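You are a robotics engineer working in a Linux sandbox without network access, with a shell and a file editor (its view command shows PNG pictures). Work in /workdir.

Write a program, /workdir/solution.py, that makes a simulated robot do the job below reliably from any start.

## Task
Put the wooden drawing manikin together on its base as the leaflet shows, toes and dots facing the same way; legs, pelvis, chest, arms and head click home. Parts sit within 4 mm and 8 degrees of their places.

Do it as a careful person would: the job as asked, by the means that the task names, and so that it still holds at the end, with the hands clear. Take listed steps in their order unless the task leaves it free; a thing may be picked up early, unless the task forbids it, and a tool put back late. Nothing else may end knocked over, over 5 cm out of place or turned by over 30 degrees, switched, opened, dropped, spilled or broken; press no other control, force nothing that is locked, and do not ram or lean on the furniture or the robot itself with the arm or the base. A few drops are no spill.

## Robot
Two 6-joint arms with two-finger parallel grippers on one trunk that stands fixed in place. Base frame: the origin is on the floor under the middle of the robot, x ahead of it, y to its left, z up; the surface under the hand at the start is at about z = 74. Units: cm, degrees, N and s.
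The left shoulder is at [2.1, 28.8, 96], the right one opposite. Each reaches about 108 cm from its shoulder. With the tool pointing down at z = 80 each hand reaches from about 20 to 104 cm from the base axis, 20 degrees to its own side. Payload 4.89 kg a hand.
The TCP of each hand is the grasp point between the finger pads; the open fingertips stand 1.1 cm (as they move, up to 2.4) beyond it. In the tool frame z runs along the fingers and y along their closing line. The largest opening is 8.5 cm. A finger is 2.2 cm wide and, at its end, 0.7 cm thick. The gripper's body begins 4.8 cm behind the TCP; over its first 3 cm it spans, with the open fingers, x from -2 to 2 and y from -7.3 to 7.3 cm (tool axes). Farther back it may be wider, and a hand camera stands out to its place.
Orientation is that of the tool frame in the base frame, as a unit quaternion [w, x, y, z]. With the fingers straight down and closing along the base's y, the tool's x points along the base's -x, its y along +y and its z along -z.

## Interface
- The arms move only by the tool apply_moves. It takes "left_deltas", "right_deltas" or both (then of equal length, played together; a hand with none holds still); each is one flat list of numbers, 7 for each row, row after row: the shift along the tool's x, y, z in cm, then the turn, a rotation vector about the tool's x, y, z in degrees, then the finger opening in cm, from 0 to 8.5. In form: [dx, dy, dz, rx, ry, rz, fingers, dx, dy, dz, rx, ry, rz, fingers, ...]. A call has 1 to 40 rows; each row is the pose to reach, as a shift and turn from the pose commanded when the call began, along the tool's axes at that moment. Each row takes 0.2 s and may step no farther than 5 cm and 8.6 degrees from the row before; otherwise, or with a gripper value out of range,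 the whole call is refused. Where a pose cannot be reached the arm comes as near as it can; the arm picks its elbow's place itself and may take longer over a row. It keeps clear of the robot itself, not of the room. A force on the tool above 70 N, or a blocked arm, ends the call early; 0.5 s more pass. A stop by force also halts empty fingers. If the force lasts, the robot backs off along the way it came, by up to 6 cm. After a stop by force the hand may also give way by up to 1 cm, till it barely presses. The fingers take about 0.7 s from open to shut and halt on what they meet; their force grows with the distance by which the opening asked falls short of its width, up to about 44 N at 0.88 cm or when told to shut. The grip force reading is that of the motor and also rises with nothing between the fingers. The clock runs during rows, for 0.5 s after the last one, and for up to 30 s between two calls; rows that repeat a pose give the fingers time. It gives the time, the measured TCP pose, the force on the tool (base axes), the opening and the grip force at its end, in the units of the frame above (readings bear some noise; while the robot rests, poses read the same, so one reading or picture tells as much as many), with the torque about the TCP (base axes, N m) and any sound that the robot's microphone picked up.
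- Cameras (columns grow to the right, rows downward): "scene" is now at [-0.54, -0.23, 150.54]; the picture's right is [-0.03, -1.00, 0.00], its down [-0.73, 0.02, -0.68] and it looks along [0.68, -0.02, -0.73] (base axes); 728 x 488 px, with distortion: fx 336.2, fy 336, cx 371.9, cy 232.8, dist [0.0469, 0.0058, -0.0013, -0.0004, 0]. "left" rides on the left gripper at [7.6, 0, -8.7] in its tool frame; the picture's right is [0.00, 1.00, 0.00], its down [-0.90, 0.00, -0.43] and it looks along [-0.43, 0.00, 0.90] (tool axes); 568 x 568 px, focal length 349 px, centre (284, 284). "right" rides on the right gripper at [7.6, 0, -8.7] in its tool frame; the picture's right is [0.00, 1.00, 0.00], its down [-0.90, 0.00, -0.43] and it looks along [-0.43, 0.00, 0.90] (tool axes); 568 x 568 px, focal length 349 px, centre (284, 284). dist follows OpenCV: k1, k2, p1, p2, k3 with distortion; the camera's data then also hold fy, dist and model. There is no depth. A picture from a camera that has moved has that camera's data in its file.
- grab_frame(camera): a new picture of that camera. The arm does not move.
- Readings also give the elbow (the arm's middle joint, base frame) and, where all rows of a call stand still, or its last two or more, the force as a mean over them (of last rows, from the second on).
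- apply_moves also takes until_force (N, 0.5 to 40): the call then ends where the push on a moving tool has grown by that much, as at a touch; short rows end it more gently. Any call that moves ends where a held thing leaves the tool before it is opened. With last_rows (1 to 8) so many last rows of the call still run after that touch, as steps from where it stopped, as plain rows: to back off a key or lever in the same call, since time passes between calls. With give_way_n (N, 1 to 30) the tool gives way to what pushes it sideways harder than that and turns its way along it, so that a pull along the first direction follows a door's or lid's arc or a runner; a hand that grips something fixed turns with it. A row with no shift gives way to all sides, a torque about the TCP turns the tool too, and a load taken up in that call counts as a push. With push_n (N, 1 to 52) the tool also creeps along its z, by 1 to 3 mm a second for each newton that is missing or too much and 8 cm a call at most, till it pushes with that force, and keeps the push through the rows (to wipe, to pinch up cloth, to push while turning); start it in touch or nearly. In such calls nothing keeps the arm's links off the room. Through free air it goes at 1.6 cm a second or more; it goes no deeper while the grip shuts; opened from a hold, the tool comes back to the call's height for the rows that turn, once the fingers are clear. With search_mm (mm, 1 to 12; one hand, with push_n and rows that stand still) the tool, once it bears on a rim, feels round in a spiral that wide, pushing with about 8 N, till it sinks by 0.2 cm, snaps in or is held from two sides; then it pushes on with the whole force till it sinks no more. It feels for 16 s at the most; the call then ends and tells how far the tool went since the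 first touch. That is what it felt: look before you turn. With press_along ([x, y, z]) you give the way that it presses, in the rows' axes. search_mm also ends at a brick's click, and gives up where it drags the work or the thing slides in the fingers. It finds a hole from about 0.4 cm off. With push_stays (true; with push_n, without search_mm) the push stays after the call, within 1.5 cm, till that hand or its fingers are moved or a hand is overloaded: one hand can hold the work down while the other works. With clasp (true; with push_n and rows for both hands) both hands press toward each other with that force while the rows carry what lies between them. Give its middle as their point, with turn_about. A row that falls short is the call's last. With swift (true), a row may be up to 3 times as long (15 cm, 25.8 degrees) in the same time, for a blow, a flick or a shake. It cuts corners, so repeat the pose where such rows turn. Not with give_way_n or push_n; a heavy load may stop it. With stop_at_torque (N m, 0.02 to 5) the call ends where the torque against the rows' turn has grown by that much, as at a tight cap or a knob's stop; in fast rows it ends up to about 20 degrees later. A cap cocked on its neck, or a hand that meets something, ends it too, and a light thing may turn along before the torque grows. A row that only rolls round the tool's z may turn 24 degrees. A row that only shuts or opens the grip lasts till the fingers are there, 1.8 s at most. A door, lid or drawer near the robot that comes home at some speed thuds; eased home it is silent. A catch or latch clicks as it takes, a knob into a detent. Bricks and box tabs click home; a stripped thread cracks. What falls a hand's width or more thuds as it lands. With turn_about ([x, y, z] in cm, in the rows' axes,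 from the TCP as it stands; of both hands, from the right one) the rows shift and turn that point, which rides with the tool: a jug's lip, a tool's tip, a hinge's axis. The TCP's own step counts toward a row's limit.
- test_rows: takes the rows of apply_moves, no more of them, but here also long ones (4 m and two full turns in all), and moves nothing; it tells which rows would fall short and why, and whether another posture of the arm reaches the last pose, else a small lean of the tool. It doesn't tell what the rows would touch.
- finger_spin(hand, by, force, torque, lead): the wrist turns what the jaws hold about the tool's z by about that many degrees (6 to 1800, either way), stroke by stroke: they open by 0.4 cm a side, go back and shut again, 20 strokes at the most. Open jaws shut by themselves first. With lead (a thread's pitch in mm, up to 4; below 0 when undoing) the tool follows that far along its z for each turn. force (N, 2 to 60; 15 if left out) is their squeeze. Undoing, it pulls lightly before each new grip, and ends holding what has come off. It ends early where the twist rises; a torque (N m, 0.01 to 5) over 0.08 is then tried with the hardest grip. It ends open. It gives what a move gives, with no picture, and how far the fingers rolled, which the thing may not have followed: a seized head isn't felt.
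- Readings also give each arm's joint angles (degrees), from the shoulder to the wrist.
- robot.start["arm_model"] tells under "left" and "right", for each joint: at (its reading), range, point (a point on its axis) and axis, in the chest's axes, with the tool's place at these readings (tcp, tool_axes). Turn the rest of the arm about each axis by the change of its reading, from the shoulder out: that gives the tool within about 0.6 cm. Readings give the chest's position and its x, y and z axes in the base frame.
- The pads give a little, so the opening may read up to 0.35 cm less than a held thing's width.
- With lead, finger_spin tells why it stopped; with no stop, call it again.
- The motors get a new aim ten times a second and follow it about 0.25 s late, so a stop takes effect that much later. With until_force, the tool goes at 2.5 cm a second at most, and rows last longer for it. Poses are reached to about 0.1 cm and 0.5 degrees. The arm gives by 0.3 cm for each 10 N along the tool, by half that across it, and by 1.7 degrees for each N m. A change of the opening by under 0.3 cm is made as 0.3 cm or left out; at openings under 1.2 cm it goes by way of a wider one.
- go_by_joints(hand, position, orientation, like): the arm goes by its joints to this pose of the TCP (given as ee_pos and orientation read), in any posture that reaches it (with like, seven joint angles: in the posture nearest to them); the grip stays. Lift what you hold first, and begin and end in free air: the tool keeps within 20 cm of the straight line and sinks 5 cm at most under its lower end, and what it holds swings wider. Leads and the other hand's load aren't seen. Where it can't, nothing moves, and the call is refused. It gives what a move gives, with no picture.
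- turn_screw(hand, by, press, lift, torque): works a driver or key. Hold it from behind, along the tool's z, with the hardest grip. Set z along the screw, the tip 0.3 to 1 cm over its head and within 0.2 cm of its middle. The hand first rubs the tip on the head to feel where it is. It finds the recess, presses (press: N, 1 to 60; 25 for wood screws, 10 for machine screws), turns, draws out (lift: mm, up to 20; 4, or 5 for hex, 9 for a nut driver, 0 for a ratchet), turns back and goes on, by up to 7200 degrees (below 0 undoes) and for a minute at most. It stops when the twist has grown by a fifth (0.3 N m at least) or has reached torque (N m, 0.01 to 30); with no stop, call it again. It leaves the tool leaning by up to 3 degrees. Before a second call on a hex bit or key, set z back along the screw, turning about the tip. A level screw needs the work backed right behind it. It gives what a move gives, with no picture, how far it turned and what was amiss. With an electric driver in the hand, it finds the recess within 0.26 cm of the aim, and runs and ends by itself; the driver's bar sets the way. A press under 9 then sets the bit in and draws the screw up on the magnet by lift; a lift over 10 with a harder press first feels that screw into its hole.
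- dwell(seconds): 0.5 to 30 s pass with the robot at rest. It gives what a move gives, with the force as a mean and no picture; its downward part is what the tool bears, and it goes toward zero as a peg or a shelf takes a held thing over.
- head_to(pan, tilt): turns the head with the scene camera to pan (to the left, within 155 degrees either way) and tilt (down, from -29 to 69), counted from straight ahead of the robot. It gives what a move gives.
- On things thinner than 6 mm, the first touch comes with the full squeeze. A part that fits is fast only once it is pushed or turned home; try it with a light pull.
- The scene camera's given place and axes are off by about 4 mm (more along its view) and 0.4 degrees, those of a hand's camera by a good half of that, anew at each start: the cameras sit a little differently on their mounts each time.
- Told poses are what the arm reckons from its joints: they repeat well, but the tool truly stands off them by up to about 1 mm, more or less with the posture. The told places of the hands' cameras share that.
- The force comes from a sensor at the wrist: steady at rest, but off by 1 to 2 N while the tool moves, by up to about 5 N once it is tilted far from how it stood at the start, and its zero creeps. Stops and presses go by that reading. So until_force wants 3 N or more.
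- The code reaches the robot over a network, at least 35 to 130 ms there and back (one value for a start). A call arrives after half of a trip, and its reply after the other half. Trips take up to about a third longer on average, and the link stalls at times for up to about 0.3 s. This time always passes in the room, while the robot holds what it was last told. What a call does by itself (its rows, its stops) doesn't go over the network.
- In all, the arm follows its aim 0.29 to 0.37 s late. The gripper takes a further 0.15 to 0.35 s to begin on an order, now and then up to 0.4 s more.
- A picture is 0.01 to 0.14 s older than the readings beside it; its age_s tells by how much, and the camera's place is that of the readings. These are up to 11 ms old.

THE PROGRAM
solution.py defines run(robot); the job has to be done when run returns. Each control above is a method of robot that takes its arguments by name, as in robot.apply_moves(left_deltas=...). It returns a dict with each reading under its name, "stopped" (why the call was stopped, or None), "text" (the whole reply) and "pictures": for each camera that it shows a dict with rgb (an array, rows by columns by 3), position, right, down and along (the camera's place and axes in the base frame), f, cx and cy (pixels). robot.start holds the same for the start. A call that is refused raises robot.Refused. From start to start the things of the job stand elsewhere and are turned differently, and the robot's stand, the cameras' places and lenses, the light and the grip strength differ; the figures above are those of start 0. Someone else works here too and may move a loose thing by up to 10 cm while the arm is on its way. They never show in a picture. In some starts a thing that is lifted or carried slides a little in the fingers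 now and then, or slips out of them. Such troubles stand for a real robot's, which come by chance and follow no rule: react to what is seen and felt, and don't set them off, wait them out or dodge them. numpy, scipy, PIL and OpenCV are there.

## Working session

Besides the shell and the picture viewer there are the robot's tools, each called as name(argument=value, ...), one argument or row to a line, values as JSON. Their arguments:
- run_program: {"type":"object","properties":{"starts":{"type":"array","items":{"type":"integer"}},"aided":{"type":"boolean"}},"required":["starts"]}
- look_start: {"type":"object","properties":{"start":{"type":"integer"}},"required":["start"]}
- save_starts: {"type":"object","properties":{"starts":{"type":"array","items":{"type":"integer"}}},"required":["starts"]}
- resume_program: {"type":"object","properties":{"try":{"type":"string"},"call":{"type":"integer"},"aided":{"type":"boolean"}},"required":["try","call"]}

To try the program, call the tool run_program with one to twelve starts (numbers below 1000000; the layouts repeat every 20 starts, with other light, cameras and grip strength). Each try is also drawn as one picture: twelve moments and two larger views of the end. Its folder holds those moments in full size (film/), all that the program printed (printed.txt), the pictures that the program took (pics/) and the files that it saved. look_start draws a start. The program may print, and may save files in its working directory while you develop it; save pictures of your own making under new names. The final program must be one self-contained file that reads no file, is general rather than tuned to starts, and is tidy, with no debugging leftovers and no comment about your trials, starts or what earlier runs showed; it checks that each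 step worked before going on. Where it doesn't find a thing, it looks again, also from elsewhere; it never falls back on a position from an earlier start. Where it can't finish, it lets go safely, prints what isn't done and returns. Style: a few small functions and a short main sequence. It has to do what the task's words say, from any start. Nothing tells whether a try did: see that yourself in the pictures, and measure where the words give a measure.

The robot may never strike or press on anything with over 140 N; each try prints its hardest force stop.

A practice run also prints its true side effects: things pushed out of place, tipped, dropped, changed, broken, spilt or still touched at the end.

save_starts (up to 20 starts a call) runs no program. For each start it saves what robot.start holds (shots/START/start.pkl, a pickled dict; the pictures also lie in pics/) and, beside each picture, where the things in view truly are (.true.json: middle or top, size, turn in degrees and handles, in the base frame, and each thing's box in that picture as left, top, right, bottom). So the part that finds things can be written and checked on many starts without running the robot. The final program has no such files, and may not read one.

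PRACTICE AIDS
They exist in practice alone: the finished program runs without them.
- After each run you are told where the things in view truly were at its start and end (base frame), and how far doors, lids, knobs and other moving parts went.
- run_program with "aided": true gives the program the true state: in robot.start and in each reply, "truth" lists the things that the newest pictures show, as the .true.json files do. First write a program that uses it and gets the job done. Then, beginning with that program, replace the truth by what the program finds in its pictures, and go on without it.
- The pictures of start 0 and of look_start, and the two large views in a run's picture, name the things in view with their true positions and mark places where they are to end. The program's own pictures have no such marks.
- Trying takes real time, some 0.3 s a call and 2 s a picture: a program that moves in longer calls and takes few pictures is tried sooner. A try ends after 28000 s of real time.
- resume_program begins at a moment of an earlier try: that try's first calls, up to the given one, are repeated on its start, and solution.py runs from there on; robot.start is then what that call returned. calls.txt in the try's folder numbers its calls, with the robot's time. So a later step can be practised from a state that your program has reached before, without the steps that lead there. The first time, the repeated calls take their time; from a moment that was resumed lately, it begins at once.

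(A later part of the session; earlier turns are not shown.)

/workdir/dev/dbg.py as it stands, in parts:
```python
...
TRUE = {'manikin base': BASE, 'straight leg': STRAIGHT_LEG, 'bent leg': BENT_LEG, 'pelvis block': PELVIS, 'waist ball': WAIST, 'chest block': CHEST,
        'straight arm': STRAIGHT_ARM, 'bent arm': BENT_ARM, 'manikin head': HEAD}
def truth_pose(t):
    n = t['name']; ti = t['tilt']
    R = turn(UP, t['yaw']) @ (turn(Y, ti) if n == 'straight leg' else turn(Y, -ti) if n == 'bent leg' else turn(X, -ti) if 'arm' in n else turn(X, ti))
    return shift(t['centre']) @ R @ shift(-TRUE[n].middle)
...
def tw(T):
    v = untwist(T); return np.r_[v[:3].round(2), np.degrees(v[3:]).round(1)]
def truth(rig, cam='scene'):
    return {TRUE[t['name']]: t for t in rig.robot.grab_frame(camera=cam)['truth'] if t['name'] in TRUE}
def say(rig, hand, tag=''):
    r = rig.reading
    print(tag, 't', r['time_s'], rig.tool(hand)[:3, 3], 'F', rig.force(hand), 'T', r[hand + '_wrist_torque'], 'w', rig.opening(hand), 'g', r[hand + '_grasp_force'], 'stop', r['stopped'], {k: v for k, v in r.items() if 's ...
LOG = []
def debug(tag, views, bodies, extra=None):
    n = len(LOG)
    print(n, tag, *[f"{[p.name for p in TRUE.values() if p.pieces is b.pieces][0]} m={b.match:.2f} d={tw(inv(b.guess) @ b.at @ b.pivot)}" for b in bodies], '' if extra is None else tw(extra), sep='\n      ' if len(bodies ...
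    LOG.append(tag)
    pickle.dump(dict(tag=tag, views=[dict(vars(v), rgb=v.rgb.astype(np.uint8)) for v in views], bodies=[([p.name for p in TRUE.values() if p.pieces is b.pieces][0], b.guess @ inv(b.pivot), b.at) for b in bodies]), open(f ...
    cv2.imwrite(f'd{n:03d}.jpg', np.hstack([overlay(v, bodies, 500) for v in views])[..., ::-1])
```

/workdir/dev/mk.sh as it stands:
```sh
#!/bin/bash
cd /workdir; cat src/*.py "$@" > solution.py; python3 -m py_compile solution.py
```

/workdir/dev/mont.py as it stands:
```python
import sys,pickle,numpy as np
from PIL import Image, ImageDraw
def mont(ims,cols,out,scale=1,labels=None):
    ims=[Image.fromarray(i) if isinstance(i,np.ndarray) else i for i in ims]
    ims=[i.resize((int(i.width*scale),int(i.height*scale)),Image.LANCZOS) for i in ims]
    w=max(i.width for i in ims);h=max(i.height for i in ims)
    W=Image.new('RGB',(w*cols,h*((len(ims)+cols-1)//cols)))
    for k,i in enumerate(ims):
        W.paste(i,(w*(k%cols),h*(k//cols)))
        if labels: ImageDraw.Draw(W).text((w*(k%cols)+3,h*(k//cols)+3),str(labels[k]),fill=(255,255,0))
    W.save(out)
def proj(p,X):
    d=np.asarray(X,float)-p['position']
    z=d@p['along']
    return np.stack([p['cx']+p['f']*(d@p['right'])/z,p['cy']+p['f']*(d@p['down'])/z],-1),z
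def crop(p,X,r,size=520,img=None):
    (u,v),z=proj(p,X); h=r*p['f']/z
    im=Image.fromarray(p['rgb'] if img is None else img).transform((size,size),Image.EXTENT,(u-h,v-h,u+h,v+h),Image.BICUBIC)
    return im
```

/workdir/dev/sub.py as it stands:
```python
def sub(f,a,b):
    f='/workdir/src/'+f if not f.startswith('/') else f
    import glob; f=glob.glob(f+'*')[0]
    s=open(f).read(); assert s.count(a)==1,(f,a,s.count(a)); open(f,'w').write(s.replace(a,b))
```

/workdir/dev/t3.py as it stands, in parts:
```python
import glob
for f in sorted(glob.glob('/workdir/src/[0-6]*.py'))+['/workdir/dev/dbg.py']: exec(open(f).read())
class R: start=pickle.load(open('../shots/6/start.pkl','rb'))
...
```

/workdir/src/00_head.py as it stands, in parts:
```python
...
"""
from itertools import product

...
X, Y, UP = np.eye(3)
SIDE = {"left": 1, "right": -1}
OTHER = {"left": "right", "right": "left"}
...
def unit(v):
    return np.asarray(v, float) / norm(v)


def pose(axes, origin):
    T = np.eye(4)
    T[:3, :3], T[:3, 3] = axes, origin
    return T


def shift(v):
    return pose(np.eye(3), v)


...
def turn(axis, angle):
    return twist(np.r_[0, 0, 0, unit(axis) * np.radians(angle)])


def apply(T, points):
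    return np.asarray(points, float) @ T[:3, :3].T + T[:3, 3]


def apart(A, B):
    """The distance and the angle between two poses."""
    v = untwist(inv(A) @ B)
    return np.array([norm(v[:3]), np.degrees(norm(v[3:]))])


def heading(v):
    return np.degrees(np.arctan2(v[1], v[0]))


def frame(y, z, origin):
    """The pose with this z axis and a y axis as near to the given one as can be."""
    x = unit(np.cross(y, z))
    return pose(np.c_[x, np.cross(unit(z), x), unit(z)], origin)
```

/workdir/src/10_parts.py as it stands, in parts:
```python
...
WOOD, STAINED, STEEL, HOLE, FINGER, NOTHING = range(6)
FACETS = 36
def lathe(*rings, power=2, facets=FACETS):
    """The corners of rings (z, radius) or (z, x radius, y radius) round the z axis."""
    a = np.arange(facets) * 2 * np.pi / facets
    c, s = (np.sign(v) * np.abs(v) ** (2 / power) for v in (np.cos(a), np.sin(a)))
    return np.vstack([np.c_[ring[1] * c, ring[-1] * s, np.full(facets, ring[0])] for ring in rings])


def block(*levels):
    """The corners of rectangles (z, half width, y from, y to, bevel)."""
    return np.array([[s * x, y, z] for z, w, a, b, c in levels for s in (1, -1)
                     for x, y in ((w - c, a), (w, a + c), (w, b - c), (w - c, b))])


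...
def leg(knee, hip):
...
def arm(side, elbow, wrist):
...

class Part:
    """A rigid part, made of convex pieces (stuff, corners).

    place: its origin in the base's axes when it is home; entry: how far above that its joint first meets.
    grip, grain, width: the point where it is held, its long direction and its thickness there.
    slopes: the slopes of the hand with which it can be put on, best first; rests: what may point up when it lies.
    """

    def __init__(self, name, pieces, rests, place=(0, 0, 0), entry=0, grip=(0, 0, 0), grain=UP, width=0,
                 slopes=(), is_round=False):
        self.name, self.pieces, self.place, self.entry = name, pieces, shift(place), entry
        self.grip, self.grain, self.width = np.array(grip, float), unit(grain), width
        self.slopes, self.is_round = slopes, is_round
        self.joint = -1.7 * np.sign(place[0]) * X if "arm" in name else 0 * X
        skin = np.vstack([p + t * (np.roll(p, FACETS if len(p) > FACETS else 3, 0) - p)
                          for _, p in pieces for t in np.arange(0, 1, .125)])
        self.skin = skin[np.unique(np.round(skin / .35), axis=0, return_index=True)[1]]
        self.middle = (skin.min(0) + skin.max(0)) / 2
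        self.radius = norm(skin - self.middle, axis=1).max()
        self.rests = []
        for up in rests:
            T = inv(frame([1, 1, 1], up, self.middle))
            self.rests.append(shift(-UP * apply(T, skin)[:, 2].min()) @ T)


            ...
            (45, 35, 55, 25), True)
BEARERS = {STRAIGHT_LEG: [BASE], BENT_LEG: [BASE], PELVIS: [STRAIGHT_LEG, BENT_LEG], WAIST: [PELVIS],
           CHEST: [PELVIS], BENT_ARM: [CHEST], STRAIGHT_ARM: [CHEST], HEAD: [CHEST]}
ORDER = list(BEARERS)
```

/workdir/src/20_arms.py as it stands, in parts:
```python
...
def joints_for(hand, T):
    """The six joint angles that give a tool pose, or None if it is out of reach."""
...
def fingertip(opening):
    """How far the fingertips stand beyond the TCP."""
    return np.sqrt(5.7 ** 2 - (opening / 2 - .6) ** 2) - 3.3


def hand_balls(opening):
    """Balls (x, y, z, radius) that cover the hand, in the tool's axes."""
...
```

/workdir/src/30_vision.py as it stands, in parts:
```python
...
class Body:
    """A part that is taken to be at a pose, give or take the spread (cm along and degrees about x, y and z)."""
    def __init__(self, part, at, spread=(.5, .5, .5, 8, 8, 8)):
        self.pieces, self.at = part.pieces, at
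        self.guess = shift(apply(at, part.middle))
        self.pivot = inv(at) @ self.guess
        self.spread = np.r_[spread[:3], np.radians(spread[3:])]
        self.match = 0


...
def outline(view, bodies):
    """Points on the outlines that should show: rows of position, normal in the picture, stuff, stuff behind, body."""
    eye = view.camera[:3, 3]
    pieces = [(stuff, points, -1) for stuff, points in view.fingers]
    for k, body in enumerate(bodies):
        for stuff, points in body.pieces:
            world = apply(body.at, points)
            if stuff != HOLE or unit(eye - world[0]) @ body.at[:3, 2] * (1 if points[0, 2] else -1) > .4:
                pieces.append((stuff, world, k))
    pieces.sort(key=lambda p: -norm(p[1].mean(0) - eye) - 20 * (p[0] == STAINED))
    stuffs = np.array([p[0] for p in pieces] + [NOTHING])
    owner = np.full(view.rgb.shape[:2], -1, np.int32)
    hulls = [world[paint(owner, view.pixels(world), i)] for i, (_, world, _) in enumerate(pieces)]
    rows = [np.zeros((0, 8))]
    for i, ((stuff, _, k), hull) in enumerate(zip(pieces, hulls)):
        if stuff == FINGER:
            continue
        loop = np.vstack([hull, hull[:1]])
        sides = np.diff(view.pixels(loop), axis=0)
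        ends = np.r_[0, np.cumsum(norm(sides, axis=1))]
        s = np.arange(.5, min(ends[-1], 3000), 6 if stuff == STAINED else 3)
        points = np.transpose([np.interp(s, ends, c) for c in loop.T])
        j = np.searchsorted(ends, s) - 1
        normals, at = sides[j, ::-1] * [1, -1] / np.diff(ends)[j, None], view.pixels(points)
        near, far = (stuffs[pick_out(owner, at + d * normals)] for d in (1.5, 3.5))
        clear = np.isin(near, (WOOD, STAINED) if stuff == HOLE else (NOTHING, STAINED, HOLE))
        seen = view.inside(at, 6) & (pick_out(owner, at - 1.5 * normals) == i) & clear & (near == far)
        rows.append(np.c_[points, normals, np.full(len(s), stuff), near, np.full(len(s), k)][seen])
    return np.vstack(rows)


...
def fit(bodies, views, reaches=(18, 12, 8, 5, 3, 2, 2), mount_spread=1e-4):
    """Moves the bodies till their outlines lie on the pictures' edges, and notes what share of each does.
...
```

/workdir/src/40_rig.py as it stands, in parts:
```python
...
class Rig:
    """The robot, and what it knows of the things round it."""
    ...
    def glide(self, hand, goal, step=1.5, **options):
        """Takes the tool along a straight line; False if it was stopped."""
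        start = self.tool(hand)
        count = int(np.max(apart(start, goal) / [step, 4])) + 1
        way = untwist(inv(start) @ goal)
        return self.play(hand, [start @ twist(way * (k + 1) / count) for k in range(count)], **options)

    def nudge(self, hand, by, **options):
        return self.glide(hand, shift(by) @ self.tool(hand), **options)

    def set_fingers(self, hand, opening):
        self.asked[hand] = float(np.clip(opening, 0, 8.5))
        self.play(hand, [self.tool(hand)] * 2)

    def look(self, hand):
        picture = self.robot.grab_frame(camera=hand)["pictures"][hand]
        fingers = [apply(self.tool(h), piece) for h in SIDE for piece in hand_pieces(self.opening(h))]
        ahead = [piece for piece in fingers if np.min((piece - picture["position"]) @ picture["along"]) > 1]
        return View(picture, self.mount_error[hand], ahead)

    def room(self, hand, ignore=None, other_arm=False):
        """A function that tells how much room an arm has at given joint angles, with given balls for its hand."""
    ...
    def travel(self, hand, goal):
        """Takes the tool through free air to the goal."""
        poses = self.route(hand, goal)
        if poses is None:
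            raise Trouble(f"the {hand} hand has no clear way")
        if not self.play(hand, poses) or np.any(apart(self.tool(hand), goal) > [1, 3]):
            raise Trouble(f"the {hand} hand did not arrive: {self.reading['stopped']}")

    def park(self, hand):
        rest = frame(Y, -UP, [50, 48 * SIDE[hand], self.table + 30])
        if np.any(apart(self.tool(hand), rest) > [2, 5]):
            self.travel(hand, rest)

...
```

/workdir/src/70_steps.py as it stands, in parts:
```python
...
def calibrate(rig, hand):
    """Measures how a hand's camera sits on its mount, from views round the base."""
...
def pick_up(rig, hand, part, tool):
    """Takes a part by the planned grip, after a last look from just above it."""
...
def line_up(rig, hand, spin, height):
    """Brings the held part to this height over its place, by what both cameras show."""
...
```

```bash
cd /workdir; head -90 runs/007_start5/printed.txt | cut -c1-330; cat > dev/ms.py <<'E'
import sys,glob
sys.path.insert(0,'/workdir/dev')
from PIL import Image
d=glob.glob('/workdir/runs/'+sys.argv[1]+'*')[0]; ims=[]
for a in sys.argv[2:]:
    for n in (range(int(a.split('-')[0]),int(a.split('-')[1])+1) if '-' in a else [int(a)]):
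        im=Image.open(f'{d}/d{n:03d}.jpg'); h=im.height
        ims+=[(n,im.crop((k*h,0,k*h+h,h))) for k in range(im.width//h)]
from mont import mont
c=min(len(ims),4 if len(ims)>6 else 3)
mont([i for _,i in ims],c,'/workdir/pics/m.png',.75 if c==4 else 1,[n for n,_ in ims])
E
python3 dev/ms.py 007 2-4 8-12
```

```text
0 calibrate base m=0.91 d=[ 0.08  0.    0.04 -0.    0.    0.2 ] [ 0.17  0.   -0.11  0.1   0.1  -0.  ]
1 calibrate base m=0.96 d=[-0.05 -0.    0.03 -0.    0.    0.  ] [-0.07 -0.14  0.03 -0.1  -0.1  -0.1 ]
2 before grip straight leg m=0.88 d=[ 0.05 -0.16 -0.01  0.2   0.2   0.1 ] 
gripped t 207.1 [ 60.55 -29.53  76.52] F [ 3.3  1.7 -1.2] T [0.03, 0.24, 0.42] w 2.09 g 37.1 stop None {}
3 lifted straight leg m=0.81 d=[ 0.    0.03 -0.05  0.2  -0.2  -0.1 ] 
4
      line up
      straight leg m=0.66 d=[ 0.03 -0.07 -0.01 -0.1   0.3  -0.1 ]
      base m=0.89 d=[ 0.04 -0.05  0.    0.    0.2   0.2 ]
      
   off [ 0.01 -0.11  0.88 -0.1   0.1  -0.4 ]
5
      line up
      straight leg m=0.69 d=[-0.02  0.01  0.01 -0.    0.1  -0.1 ]
      base m=0.92 d=[-0.   -0.02  0.01  0.   -0.    0.1 ]
      
   off [-0.03 -0.    0.   -0.1   0.   -0.1 ]
lined t 255.8 [70.19 -2.55 88.96] F [ 2.7  0.3 -0.7] T [-0.01, 0.33, 0.08] w 2.09 g 37.0 stop None {}
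touch t 259.2 [70.15 -2.53 88.17] F [1.3 0.7 0.4] T [-0.02, 0.25, 0.06] w 2.09 g 36.4 stop stopped in row 13 (right hand): the force on the tool changed by as much as was asked; the commanded pose now lies on the row's line, as far along as the tool got {}
['time_s: 259.2', "right joints allow a turn about the tool's z of: [320.0, -20.0]", 'head pan, tilt: [-1.8, 45.1]', "stopped in row 13 (right hand): the force on the tool changed by as much as was asked; the commanded pose now lies on the row's line, as far along as the tool got"]
press t 261.2 [70.14 -2.54 88.17] F [1.7 1.  0.6] T [-0.04, 0.22, 0.08] w 2.09 g 36.8 stop stopped in row 7 (right hand): the force on the tool changed by as much as was asked; the commanded pose now lies on the row's line, as far along as the tool got {}
['time_s: 261.2', "right joints allow a turn about the tool's z of: [320.0, -20.0]", 'head pan, tilt: [-1.8, 45.1]', "stopped in row 7 (right hand): the force on the tool changed by as much as was asked; the commanded pose now lies on the row's line, as far along as the tool got"]
6
      pressed
      straight leg m=0.56 d=[ 0.04  0.   -0.01  0.1   0.3  -0.9 ]
      base m=0.87 d=[-0.    0.01 -0.   -0.    0.1   0.  ]
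      
   off [ 0.04 -0.02  0.11 -0.2  -0.2  -0.9 ]
press t 265.0 [70.12 -2.44 87.96] F [ 3.2  0.4 -1.3] T [0.01, 0.43, 0.08] w 2.09 g 36.5 stop stopped in row 14 (right hand): the force on the tool changed by as much as was asked; the commanded pose now lies on the row's line, as far along as the tool got {'heard': 'snap'}
['time_s: 265.0', "right joints allow a turn about the tool's z of: [320.0, -20.0]", 'head pan, tilt: [-1.8, 45.1]', 'heard: snap', "stopped in row 14 (right hand): the force on the tool changed by as much as was asked; the commanded pose now lies on the row's line, as far along as the tool got"]
7
      pressed
      straight leg m=0.54 d=[ 0.07 -0.04  0.07 -0.4  -0.2  -1.7 ]
      base m=0.74 d=[ 0.    0.01  0.   -0.    0.   -0.1 ]
      
   off [ 0.05 -0.08 -0.01 -0.1   0.   -1.6 ]
press t 269.6 [70.05 -2.47 87.45] F [ 7.9  2.  18.6] T [0.06, 0.59, 0.07] w 2.09 g 36.5 stop None {}
['time_s: 269.6', "right joints allow a turn about the tool's z of: [320.0, -20.0]", 'head pan, tilt: [-1.8, 45.1]']
8
      pressed
      straight leg m=0.50 d=[ 0.11 -0.05  0.55 -0.3  -0.1  -1.2 ]
      base m=0.74 d=[-0.01 -0.04 -0.01  0.    0.1  -0.1 ]
      
   off [ 0.07 -0.07 -0.03  0.   -0.   -1.3 ]
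open t 272.3 [70.06 -2.47 87.45] F [ 2.5  0.5 -0.9] T [-0.01, 0.34, 0.07] w 3.04 g 0.1 stop None {}
9
      left
      straight leg m=0.56 d=[-0.1   0.01 -0.02  0.2  -0.1  -0.8 ]
      base m=0.77 d=[-0.05 -0.07 -0.04 -0.1   0.2  -0.5 ]
      
   off [ 0.07 -0.07  0.01 -0.4   0.2  -0.3 ]
10 before grip bent leg m=0.97 d=[ 0.08 -0.01  0.01 -0.1   0.7   0.1 ] 
gripped t 341.3 [68.14 31.48 76.64] F [-1.4  0.3  0.4] T [-0.33, 0.0, 0.13] w 1.83 g 36.2 stop None {}
11 lifted bent leg m=0.04 d=[ 0.66 -0.38  0.51 18.8  -5.3   6.  ] 
12
      line up
      bent leg m=0.07 d=[-0.01  0.03 -0.1  -0.1   1.8  -4.7 ]
      base m=0.95 d=[-0.08 -0.02 -0.01 -0.3  -0.1  -0.4 ]
      straight leg m=0.71 d=[-0.05  0.01  0.01 -0.2  -0.3  -1.  ]
      
   off [ 0.16 -0.18  1.24 -0.1  -1.9  -4.3 ]
13
      line up
      bent leg m=0.10 d=[-0.11  0.04 -0.04 -1.1  -1.4   4.  ]
      base m=0.96 d=[-0.01 -0.01  0.01 -0.1   0.   -0.1 ]
      straight leg m=0.73 d=[-0.  -0.  -0.   0.   0.1 -1. ]
      
   off [-0.57 -0.03  0.94  0.1   2.4   4.  ]
14
      line up
      bent leg m=0.07 d=[ 0.04 -0.05 -0.06 -0.2  -2.6   4.7 ]
      base m=0.85 d=[-0.01  0.   -0.    0.   -0.1  -0.1 ]
      straight leg m=0.67 d=[-0.01  0.01 -0.05  0.2   0.2   0.5 ]
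      
   off [ 0.28  0.32 -1.64  0.5   1.6   5.2 ]
15
      line up
      bent leg m=0.10 d=[ 0.12  0.17  0.03  1.7  -1.8   2.5 ]
      base m=0.96 d=[-0.01  0.01 -0.01  0.1   0.1   0.1 ]
      straight leg m=0.78 d=[-0.04  0.01  0.06 -0.3  -0.2   2.1 ]
      
   off [-0.19 -0.55  0.07 -2.2   1.1   2.6 ]
lined t 388.4 [73.24 -3.58 91.49] F [-0.3  1.2 -0.2] T [-0.17, 0.03, -0.03] w 0.0 g 29.9 stop None {}
touch t 391.9 [73.22 -3.56 90.23] F [0.2 1.5 0.1] T [-0.22, 0.08, -0.05] w 0.0 g 29.8 stop None {}
['time_s: 391.9', "left joints allow a turn about the tool's z of: [180.0, -170.0]", 'head pan, tilt: [-1.8, 45.1]']
press t 396.3 [73.44 -3.59 88.75] F [ 0.3  0.9 -0.6] T [-0.15, 0.05, -0.03] w 0.0 g 29.7 stop None {}
['time_s: 396.3', "left joints allow a turn about the tool's z of: [180.0, -170.0]", 'head pan, tilt: [-1.8, 45.1]']
16
      pressed
      bent leg m=0.10 d=[  0.25  -0.24  -0.13   4.5    6.9  -15.5 ]
```

View /workdir/pics/m.png

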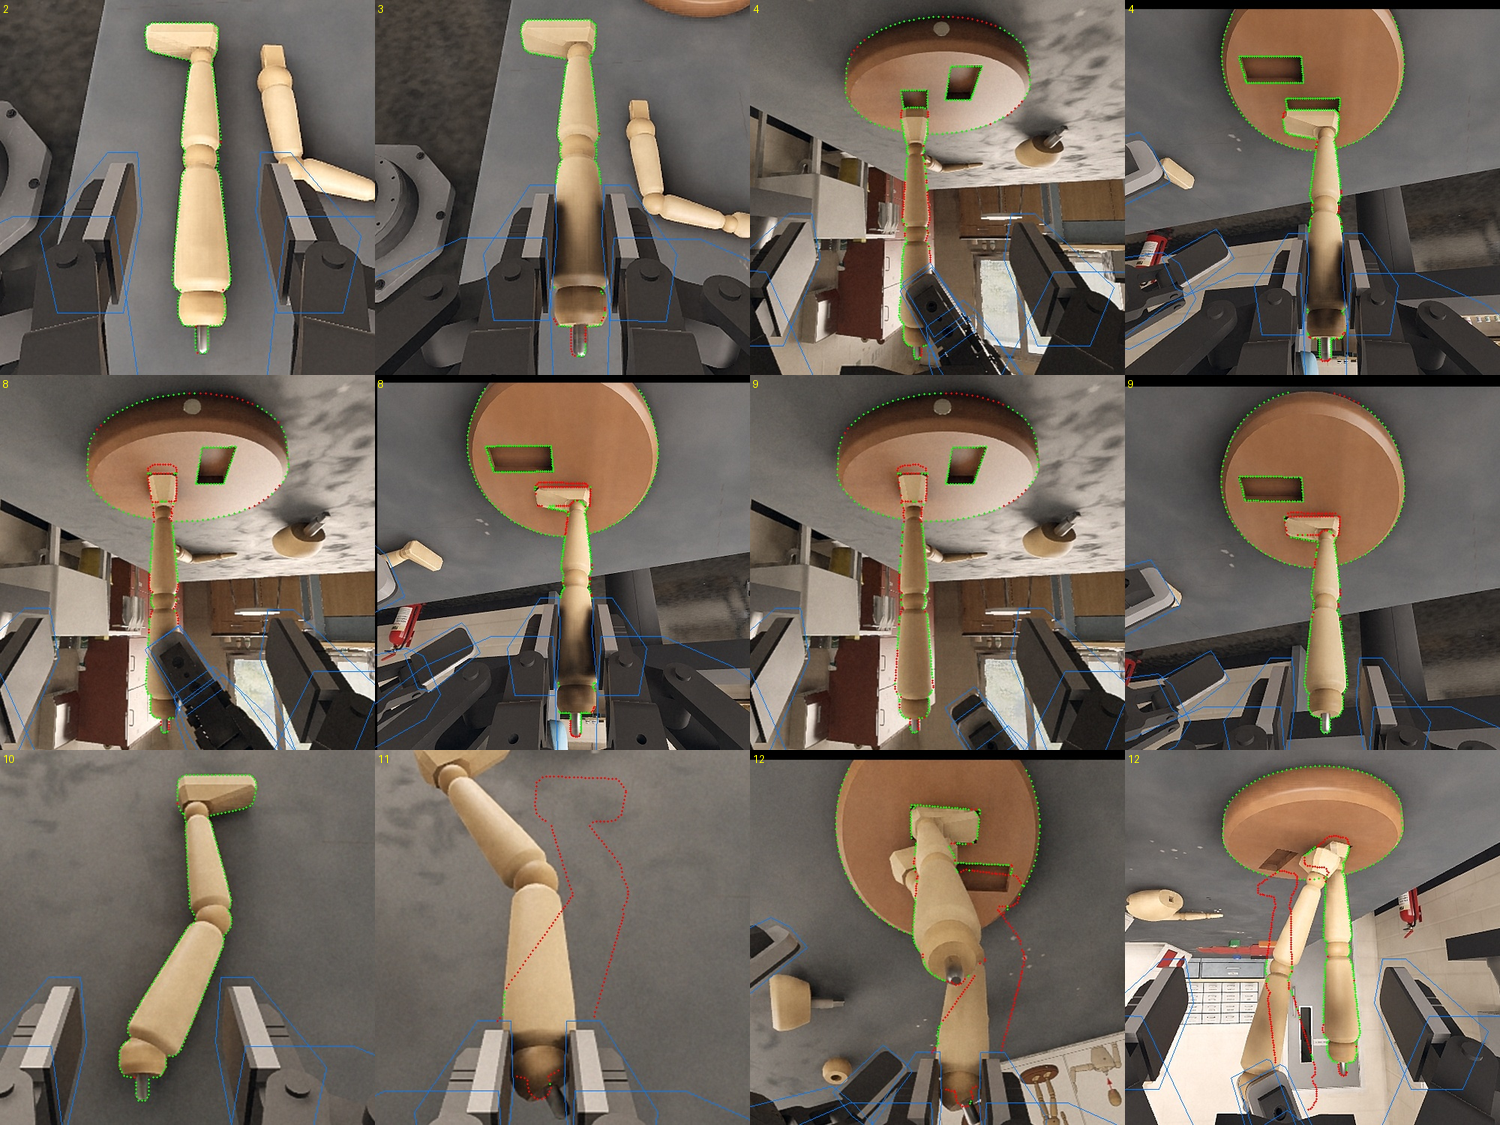

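```bash
cd /workdir
python3 - <<'E'
import sys; sys.path.insert(0,'dev')
from sub import sub
sub('00','from itertools','from collections import namedtuple\nfrom itertools')
s=open('src/10_parts.py').read()
a=s.index('class Part:')
s=s[:a]+'''Grip = namedtuple("Grip", "point grain width")


class Part:
    """A rigid part, made of convex pieces (stuff, corners).

    rests: the directions that may point up when it lies on the table.
    place: its origin in the base's axes when it is home; joint: where it meets the parts that bear it.
    entry: how far above its place it first meets them.
    grip: the point where it is held, its long direction and its thickness there.
    slopes: the slopes of the hand with which it can be put on, best first.
    """

    def __init__(self, name, pieces, rests, place=(0, 0, 0), entry=0, grip=None, slopes=(), joint=(0, 0, 0),
                 is_round=False):
        self.name, self.pieces, self.place, self.entry = name, pieces, shift(place), entry
        self.grip, self.slopes, self.joint, self.is_round = grip, slopes, shift(joint), is_round
        skin = np.vstack([p + t * (np.roll(p, FACETS if len(p) > FACETS else 3, 0) - p)
                          for _, p in pieces for t in np.arange(0, 1, .125)])
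        self.skin = skin[np.unique(np.round(skin / .35), axis=0, return_index=True)[1]]
        self.middle = (skin.min(0) + skin.max(0)) / 2
        self.radius = norm(skin - self.middle, axis=1).max()
        self.rests = []
        for up in rests:
            T = inv(frame([1, 1, 1], up, self.middle))
            self.rests.append(shift(-UP * apply(T, skin)[:, 2].min()) @ T)


BASE = Part("base", [(STAINED, lathe((0, 6.37), (1.42, 6.37), (1.8, 6.01), facets=96)),
                     (HOLE, block((1.8, .88, -2.11, 1.93, 0)) + 1.5 * X),
                     (HOLE, block((1.8, .88, -4.71, -.67, 0)) - 1.5 * X)], [UP])
STRAIGHT_LEG = Part("straight leg", leg([-.05, 0, 7.91], [-.1, 0, 14.2]), [[-1, 0, .016], [1, 0, .03], [0, -1, .02]],
                    (1.5, 1, 1.2), .6, Grip((-.08, 0, 11.3), UP, 2.2), (45, 55, 35))
BENT_LEG = Part("bent leg", leg([.05, -.5, 8.11], [.1, 2.59, 14.2]), [[1, 0, .016], [-1, 0, .03]],
                (-1.5, -1.6, 1.2), .6, Grip((.03, -.33, 6), (0, -.5, 6.19), 1.85), (35, 45, 55))
THIGH = Grip((.07, .7, 10.5), (0, 3.09, 6.09), 2.1)
PELVIS = Part("pelvis", [(WOOD, lathe((0, 2.31, 1.43), (.45, 2.69, 1.67), (1.4, 2.62, 1.62), (2.81, 1.96, 1.22), power=2.5)),
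                         (STEEL, lathe((2.81, .52), (4.67, .52))),
                         (STEEL, block((4.67, .32, -.32, .32, .06), (5.66, .32, -.32, .32, .06), (5.72, .26, -.26, .26, 0))),
                         (HOLE, lathe((0, .29)) + 1.4 * X), (HOLE, lathe((0, .29)) - 1.4 * X)],
              [[0, 1, -.29], [0, -1, -.29], [0, 1, -.05], [0, -1, -.05], UP],
              (0, 1, 16), .9, Grip((0, 0, .85), UP, 5.35), (35, 25, 45))
WAIST = Part("waist ball", [(WOOD, lathe((0, 1.17), (.44, 1.42), (.95, 1.51), (1.46, 1.42), (1.9, 1.17))),
                            (HOLE, lathe((1.9, .56))), (HOLE, lathe((0, .56)))], [UP, Y],
             (0, 1, 18.8), 2.9, Grip((0, 0, .95), UP, 3.0), (50, 60, 40), is_round=True)
CHEST = Part("chest", [(WOOD, lathe((0, 1.81, 1.13), (2.81, 2.73, 1.69), (4.88, 2.84, 1.78), (5.61, 2.29, 1.44), power=2.5)),
                       (WOOD, lathe((5.61, .73), (6.4, .66))), (STEEL, lathe((6.4, .28), (7.17, .28), (7.31, .18))),
                       (HOLE, block((0, .36, -.36, .36, 0)))],
             [[0, 1, .086], [0, -1, .086], UP, [1, 0, .05]], (0, 1, 20.7), 1.0, Grip((0, 0, 3.8), UP, 5.6), (45, 35, 55, 25))
STRAIGHT_ARM = Part("straight arm", arm(-1, [-1.09, 0, -5.08], [-1.11, 0, -9.38]), [[0, -1, .03], [0, 1, .03]],
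                    (-3.9, 1, 25.43), 1.45, Grip((-1.05, 0, -5.08), (.1, 0, 1), 1.45), (25, 35, 15), 1.7 * X)
BENT_ARM = Part("bent arm", arm(1, [4.83, 0, .44], [5.92, 0, 4.56]), [[-.02, -1, -.06], [-.02, 1, -.06]],
                (3.9, 1, 25.43), 1.45, Grip((1.2, 0, .11), (4.83, 0, .44), 1.7), (0,), -1.7 * X)
HEAD = Part("head", [(WOOD, lathe((0, .96), (1.23, 1.4), (2.59, 1.49), (3.45, 1.15), (3.71, .92), (3.97, .32))),
                     (HOLE, lathe((0, .3)))], [[0, 1, .07], UP], (0, 1, 27.1), .9, Grip((0, 0, 2.1), UP, 2.95),
            (45, 35, 55, 25), is_round=True)
'''+s[s.index('BEARERS ='):]
open('src/10_parts.py','w').write(s)
sub('30','self.pieces, self.at = part.pieces, at','self.part, self.at = part, at')
sub('30','in body.pieces:','in body.part.pieces:')
sub('30','''    pieces.sort(key=lambda p: -norm(p[1].mean(0) - eye) - 20 * (p[0] == STAINED))
''','''    base = [k for k, body in enumerate(bodies) if body.part is BASE]
    floor = bodies[base[0]].at[2, 3] + 1.9 if base else 0
    pieces.sort(key=lambda p: -np.inf if p[2] in base else -norm(p[1].mean(0) - eye))
''')
sub('30','''        rows.append(np.c_''','''        seen &= (points[:, 2] > floor) | (k in base)
        rows.append(np.c_''')
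s=open('dev/dbg.py').read().replace("[p.name for p in TRUE.values() if p.pieces is b.pieces][0]","b.part.name"); open('dev/dbg.py','w').write(s)
E
cat > src/60_plan.py <<'E'


# ---------------------------------------------------------------- choosing grips

HOVER = 1.2


def grips(rig, part, at, grip):
    """Tool poses that hold a part which lies at this pose, with the fingertips just clear of the table."""
    point, grain = apply(at, grip.point), at[:3, :3] @ unit(grip.grain)
    standing = abs(grain[2]) > .7
    line = heading(at[:3, 0]) if standing else heading(grain) + 90
    height = point[2] - rig.table - .2
    for lean, spin in product(sorted(range(-70, 71, 5), key=abs), range(0, 360, 30 if standing and part.is_round else 180)):
        axes = turn(UP, line + spin - 90) @ turn(Y, lean) @ frame(Y, -UP, 0)
        sin, cos = abs(axes[2, 0]), abs(axes[2, 2])
        from_side = min(1.1, height / (2 * sin + 1e-6))
        from_tip = min(1.5, (height - from_side * sin) / cos)
        on_pad = [np.sign(axes[2, 0]) * (from_side - 1.1), 0, fingertip(grip.width) - from_tip]
        yield shift(point) @ axes @ inv(shift(on_pad))


def home_of(rig, part):
    """Where a part belongs, reckoned from the parts that bear it."""
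    bearers = BEARERS[part]
    origin = np.mean([apply(rig.built[p] @ inv(p.place), part.place[:3, 3]) for p in bearers], 0)
    return pose(rig.built[CHEST if CHEST in bearers else BASE][:3, :3], origin)


def can_work(hand, gap, tool, opening, way):
    """Whether the hand fits at a pose, and can leave it by this shift."""
    stops = [joints_for(hand, T) for T in (tool, shift(way) @ tool)]
    return all(q is not None for q in stops) and all(gap(q, hand_balls(opening)) > .25 for q in stops)


def ways_home(rig, part, at):
    """The hands, grips and poses at home with which a part that lies at this pose can be put on, best first."""
    rooms, width, options = {hand: rig.room(hand, part) for hand in SIDE}, part.grip.width, []
    for tool, spin in product(grips(rig, part, at, part.grip), range(0, 360, 45 if part.is_round else 360)):
        home = home_of(rig, part) @ turn(UP, spin)
        last = home @ inv(at) @ tool
        slope = np.degrees(np.arctan2(-last[2, 2], norm(last[:2, 2])))
        misses = np.abs(np.subtract(part.slopes, slope))
        camera_is_right = last[2, 0] < -.3 or abs(last[2, 0]) < .3 and last[:3, 0] @ home[:3, 0] < 0
        if misses.min() < 5 and camera_is_right:
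            options.append((misses.argmin() + misses.min() / 10 + tool[2, 2], tool, last, home))
    for _, tool, last, home in sorted(options, key=lambda option: option[0]):
        for hand in sorted(SIDE, key=lambda h: SIDE[h] * last[1, 2]):
            if (SIDE[hand] * last[1, 2] < .3
                    and can_work(hand, rooms[hand], last, width, (part.entry + HOVER) * UP)
                    and can_work(hand, rooms[hand], last, width + .8, -6 * last[:3, 2])):
                yield hand, tool, home


def direct_plan(rig, part, at):
    rooms = {hand: rig.room(hand, part) for hand in SIDE}
    for hand, tool, home in ways_home(rig, part, at):
        if can_work(hand, rooms[hand], tool, part.grip.width + 2, 6 * UP):
            return hand, tool, home
    return None
E
python3 - <<'E'
import sys; sys.path.insert(0,'/workdir/dev')
from sub import sub
sub('70','def pick_up(rig, hand, part, tool):','def pick_up(rig, hand, part, tool, width):')
sub('70','part.width + 2','width + 2')
sub('70','apply(home_of(rig, part), part.joint)','(home_of(rig, part) @ part.joint)[:3, 3]')
sub('70','apart(goal @ shift(part.joint), held.at @ shift(part.joint))','apart(goal @ part.joint, held.at @ part.joint)')
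sub('70','''def watch(''','''def hand_over(rig, part):
    """Picks a leg up by its thigh and takes it from the far side with the other hand."""
    flipped = shift(rig.table * UP) @ part.rests[1]
    taker, tool, home = next(ways_home(rig, part, flipped))
    giver, at, grip = OTHER[taker], rig.loose[part], inv(flipped) @ tool
    meeting = shift([-14, 0, 12]) @ home
    gap = rig.room(giver, part)
    tool = next(T for T in grips(rig, part, at, THIGH) if can_work(giver, gap, T, THIGH.width + 2, 6 * UP)
                and can_work(giver, gap, meeting @ inv(at) @ T, THIGH.width + 2, 8 * meeting[:3, 0]))
    pick_up(rig, giver, part, tool, THIGH.width)
    rig.travel(giver, meeting @ inv(rig.held[giver][1]))
    rig.set_fingers(taker, part.grip.width + 2)
    rig.travel(taker, shift(-9 * meeting[:3, 0]) @ meeting @ grip)
    body = Body(part, meeting)
    views = [rig.look(h) for h in SIDE]
    fit([body], [rig.look(taker)])
    debug("meeting", views, [body])
    rig.glide(taker, body.at @ grip, step=.7, until_force=5)
    say(rig, taker, "at leg")
    rig.set_fingers(taker, 0)
    say(rig, taker, "took")
    rig.set_fingers(giver, THIGH.width + 2)
    rig.held = {taker: (part, inv(rig.tool(taker)) @ body.at)}
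    rig.nudge(giver, 8 * meeting[:3, 0])
    body = Body(part, rig.tool(taker) @ rig.held[taker][1], (.3, .3, .3, 5, 5, 5))
    view = rig.look(taker)
    fit([body], [view])
    debug("taken", [view], [body])
    rig.held[taker] = part, inv(rig.tool(taker)) @ body.at
    rig.park(giver)
    return taker, home


def watch(''')
E
cat >> dev/dbg.py <<'E'
def ladder(rig, hand, part):
    z = rig.tool(hand)[:3, 2]; way = -UP - z * z[2]; way /= -way[2]
    def height(): return (rig.tool(hand) @ rig.held[hand][1])[2, 3] - home_of(rig, part)[2, 3]
    say(rig, hand, 'lined')
    rig.nudge(hand, -(part.entry + .8) * UP, step=.1, until_force=4); say(rig, hand, f'touch h={height():.2f}')
    for f in (8, 10, 12, 14, 16, 18, 20, 24) if part is not WAIST else (6,):
        rig.nudge(hand, (.3 + f * .055) * way, step=.07, until_force=f); say(rig, hand, f'press {f} h={height():.2f}')
        if rig.reading.get('heard'): break
E
sed -i "s/'stop', r\['stopped'\]/'stop', (r['stopped'] or '')[:18]/" dev/dbg.py
cat > dev/e2.py <<'E'
def run(robot):
    rig = Rig(robot); t0 = time.time()
    rig.loose = {TRUE[t['name']]: truth_pose(t) for t in robot.start['truth'] if t['name'] in TRUE}
    rig.built[BASE] = rig.loose.pop(BASE)
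    for h in SIDE: rig.park(h)
    for h in SIDE:
        calibrate(rig, h); rig.park(h)
    for part in ORDER[:3]:
        print('=====', part.name, time.time() - t0, time.process_time())
        rig.loose[part] = truth_pose(truth(rig)[part])
        plan = direct_plan(rig, part, rig.loose[part])
        if plan:
            hand, tool, home = plan; pick_up(rig, hand, part, tool, part.grip.width)
        else:
            hand, home = hand_over(rig, part)
        spin = inv(home_of(rig, part)) @ home
        rig.travel(hand, shift((part.entry + HOVER) * UP) @ home @ inv(rig.held[hand][1]))
        watch(rig, hand, part, rig.tool(hand))
        line_up(rig, hand, spin, part.entry + .3)
        ladder(rig, hand, part)
        rig.set_fingers(hand, part.grip.width + .8); say(rig, hand, 'open')
        rig.held.pop(hand); rig.built[part] = home_of(rig, part)
        rig.nudge(hand, -6 * rig.tool(hand)[:3, 2], step=.6)
        B = {p: Body(p, at, (.3, .3, .1, 2, 2, 3)) for p, at in rig.built.items()}
        views = [rig.look(h) for h in SIDE]; fit(list(B.values()), views); debug('left', views, list(B.values())); print('   off', tw(inv(B[BASE].at @ part.place) @ B[part].at))
        rig.park(OTHER[hand]); rig.set_fingers(hand, 8.5); rig.park(hand)
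E
dev/mk.sh dev/dbg.py dev/e2.py; cat > dev/t5.py <<'E'
import glob,sys
for f in sorted(glob.glob('/workdir/src/*.py'))+['/workdir/dev/dbg.py']: exec(open(f).read())
class R: start=pickle.load(open('/workdir/shots/5/start.pkl','rb'))
import json
rig=Rig(R)
def load(i):
    d={}
    for f in glob.glob(f'/workdir/shots/{i}/pics/*.true.json'):
        j=json.load(open(f))
        for t in (j if isinstance(j,list) else j.get('things',[])): d[t['name']]=t
    return {TRUE[n]:truth_pose(t) for n,t in d.items() if n in TRUE}
rig.loose=load(5); rig.built[BASE]=rig.loose.pop(BASE)
for part in ORDER:
    t=time.time(); p=direct_plan(rig,part,rig.loose[part]); print(part.name,p and p[0],time.time()-t)
    rig.loose.pop(part); rig.built[part]=home_of(rig,part)
E
python3 dev/t5.py
```

```text
straight leg right 0.029658794403076172
bent leg None 0.03153586387634277
pelvis right 0.031623125076293945
waist ball right 0.3457021713256836
chest None 0.04728555679321289
bent arm None 0.06574153900146484
straight arm left 0.030111074447631836
head left 0.06576919555664062
```

run_program(
  starts=[5],
  aided=true,
)

```text
start 5: the program crashed; ended at 236 s after 61 calls; force stops 0; side effects: none; picture: runs/008_start5/film.png
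truly, at the start (base frame, cm): manikin base middle [70.4, -1.5, 74.9], turned 162.0 degrees; waist ball middle [89.0, -18.6, 74.9], turned -89.0 degrees; straight leg middle [59.4, -24.5, 75.1], turned -89.0 degrees; bent leg middle [66.2, 24.2, 75.1], turned -88.0 degrees; pelvis block middle [79.3, -16.0, 75.1], turned 147.0 degrees; chest block middle [87.4, 16.6, 75.7], turned 127.0 degrees; straight arm middle [85.6, 25.8, 74.7], turned -88.0 degrees; bent arm middle [67.3, -22.2, 74.6], turned -88.0 degrees; manikin head middle [86.3, -3.2, 75.4], turned -158.0 degrees
truly, at the end (base frame, cm): manikin base middle [70.5, -1.5, 74.9], turned 162.0 degrees; waist ball middle [89.0, -18.6, 74.9], turned -89.0 degrees; straight leg middle [80.5, -7.0, 75.6], turned -8.0 degrees; bent leg middle [66.2, 24.2, 75.1], turned -88.0 degrees; pelvis block middle [79.3, -16.0, 75.1], turned 147.0 degrees; chest block middle [87.4, 16.6, 75.7], turned 127.0 degrees; straight arm middle [85.6, 25.8, 74.7], turned -88.0 degrees; bent arm middle [67.3, -22.2, 74.6], turned -88.0 degrees; manikin head middle [89.5, -2.9, 75.4], turned -3.0 degrees; crayon box middle [68.0, 63.5, 74.8], turned 7.0 degrees; leaflet middle [105.2, 10.4, 87.3], turned -89.0 degrees; red mailer right inner wall middle [68.7, 72.6, 74.1], turned to 0.0 degrees (shut 90.0, open 0.0); nib box middle [79.0, 63.0, 74.8], turned -100.0 degrees; red mailer right front ear middle [61.1, 79.3, 74.1], turned to -0.0 degrees (shut 90.0, open 0.0); red mailer right wall top middle [68.7, 75.5, 74.1], turned to -0.0 degrees (shut 90.0, open 0.0)
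truly, parts that move: red mailer right inner wall turns from 90 (shut) to 0 (open) degrees: 0 at the start, 0 to 0 on the way, 0 at the end; red mailer right front ear turns from 90 (shut) to 0 (open) degrees: -0 at the start, -0 to -0 on the way, -0 at the end; red mailer right wall top turns from 90 (shut) to 0 (open) degrees: -0 at the start, -0 to -0 on the way, -0 at the end
0 calibrate base m=0.90 d=[ 0.09  0.01  0.05 -0.    0.    0.1 ] [ 0.19  0.02 -0.12  0.1   0.   -0.  ]
1 calibrate base m=0.95 d=[-0.04 -0.    0.01 -0.    0.    0.  ] [-0.07 -0.14  0.03 -0.1  -0.1  -0.1 ]
===== straight leg 113.14144968986511 2.568668268
2 before grip straight leg m=0.87 d=[ 0.05 -0.16 -0.02  0.2  -0.    0.  ] 
gripped t 207.1 [ 60.52 -29.06  76.54] F [ 3.4  1.5 -1.7] T [0.11, 0.28, 0.45] w 2.09 g 37.2 stop  {}
3 lifted straight leg m=0.76 d=[ 0.01  0.03 -0.04  0.3  -0.6  -0.2 ] 
Traceback (most recent call last):
  File "solution.py", line 764, in run
    rig.travel(hand, shift((part.entry + HOVER) * UP) @ home @ inv(rig.held[hand][1]))
    ~~~~~~~~~~^^^^^^^^^^^^^^^^^^^^^^^^^^^^^^^^^^^^^^^^^^^^^^^^^^^^^^^^^^^^^^^^^^^^^^^^
  File "solution.py", line 517, in travel
    raise Trouble(f"the {hand} hand did not arrive: {self.reading['stopped']}")
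<run_path>.Trouble: the right hand did not arrive: stopped in row 13 (right hand): the held thing left the tool; the commanded pose is now the measured one
```

```bash
cd /workdir; grep -v '^ *$' runs/008_start5/printed.txt | cut -c1-200
```

```text
0 calibrate base m=0.90 d=[ 0.09  0.01  0.05 -0.    0.    0.1 ] [ 0.19  0.02 -0.12  0.1   0.   -0.  ]
1 calibrate base m=0.95 d=[-0.04 -0.    0.01 -0.    0.    0.  ] [-0.07 -0.14  0.03 -0.1  -0.1  -0.1 ]
===== straight leg 113.14144968986511 2.568668268
2 before grip straight leg m=0.87 d=[ 0.05 -0.16 -0.02  0.2  -0.    0.  ] 
gripped t 207.1 [ 60.52 -29.06  76.54] F [ 3.4  1.5 -1.7] T [0.11, 0.28, 0.45] w 2.09 g 37.2 stop  {}
3 lifted straight leg m=0.76 d=[ 0.01  0.03 -0.04  0.3  -0.6  -0.2 ] 
Traceback (most recent call last):
  File "solution.py", line 764, in run
    rig.travel(hand, shift((part.entry + HOVER) * UP) @ home @ inv(rig.held[hand][1]))
    ~~~~~~~~~~^^^^^^^^^^^^^^^^^^^^^^^^^^^^^^^^^^^^^^^^^^^^^^^^^^^^^^^^^^^^^^^^^^^^^^^^
  File "solution.py", line 517, in travel
    raise Trouble(f"the {hand} hand did not arrive: {self.reading['stopped']}")
<run_path>.Trouble: the right hand did not arrive: stopped in row 13 (right hand): the held thing left the tool; the commanded pose is now the measured one
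```

View /workdir/runs/008_start5/film.png

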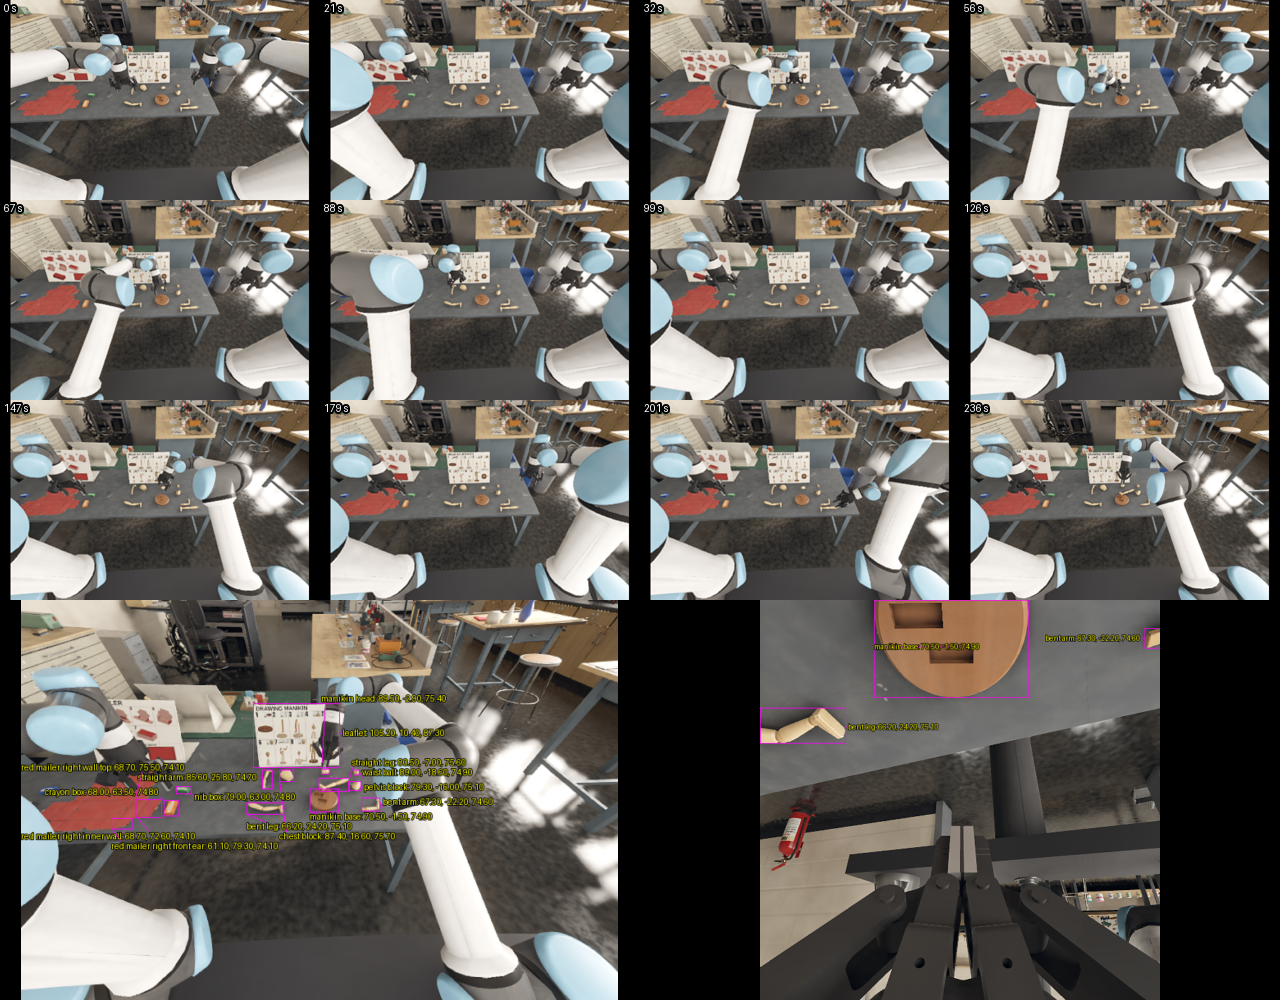

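```bash
cd /workdir; cat runs/008_start5/calls.txt | awk '{printf "%s:%s%s ", $1,$2,($4=="grab_frame"?"g":"")}'; ls runs/008_start5/film
```

```text
1:5.6 2:8.1 3:13.7 4:15.2 5:20.9 6:26.4 7:31.9 8:34.3 9:34.3g 10:40.0 11:45.6 12:50.1 13:50.2g 14:55.9 15:61.4 16:66.6 17:66.7g 18:72.3 19:77.9 20:81.8 21:81.9g 22:87.8 23:93.3 24:98.8 25:102.4 26:108.1 27:113.6 28:119.1 29:120.7 30:120.8g 31:126.4 32:131.9 33:136.1 34:136.1g 35:141.9 36:147.4 37:152.6 38:152.6g 39:158.3 40:163.8 41:167.8 42:167.8g 43:173.7 44:179.2 45:184.8 46:187.9 47:188.0g 48:190.4 49:195.9 50:200.9 51:201.0g 52:202.4 53:205.0 54:207.1 55:209.8 56:209.9g 57:215.9 58:221.4 59:227.0 60:232.5 61:235.6 00_0s.png
01_21s.png
02_32s.png
03_56s.png
04_67s.png
05_88s.png
06_99s.png
07_126s.png
08_147s.png
09_179s.png
10_201s.png
11_236s.png
```

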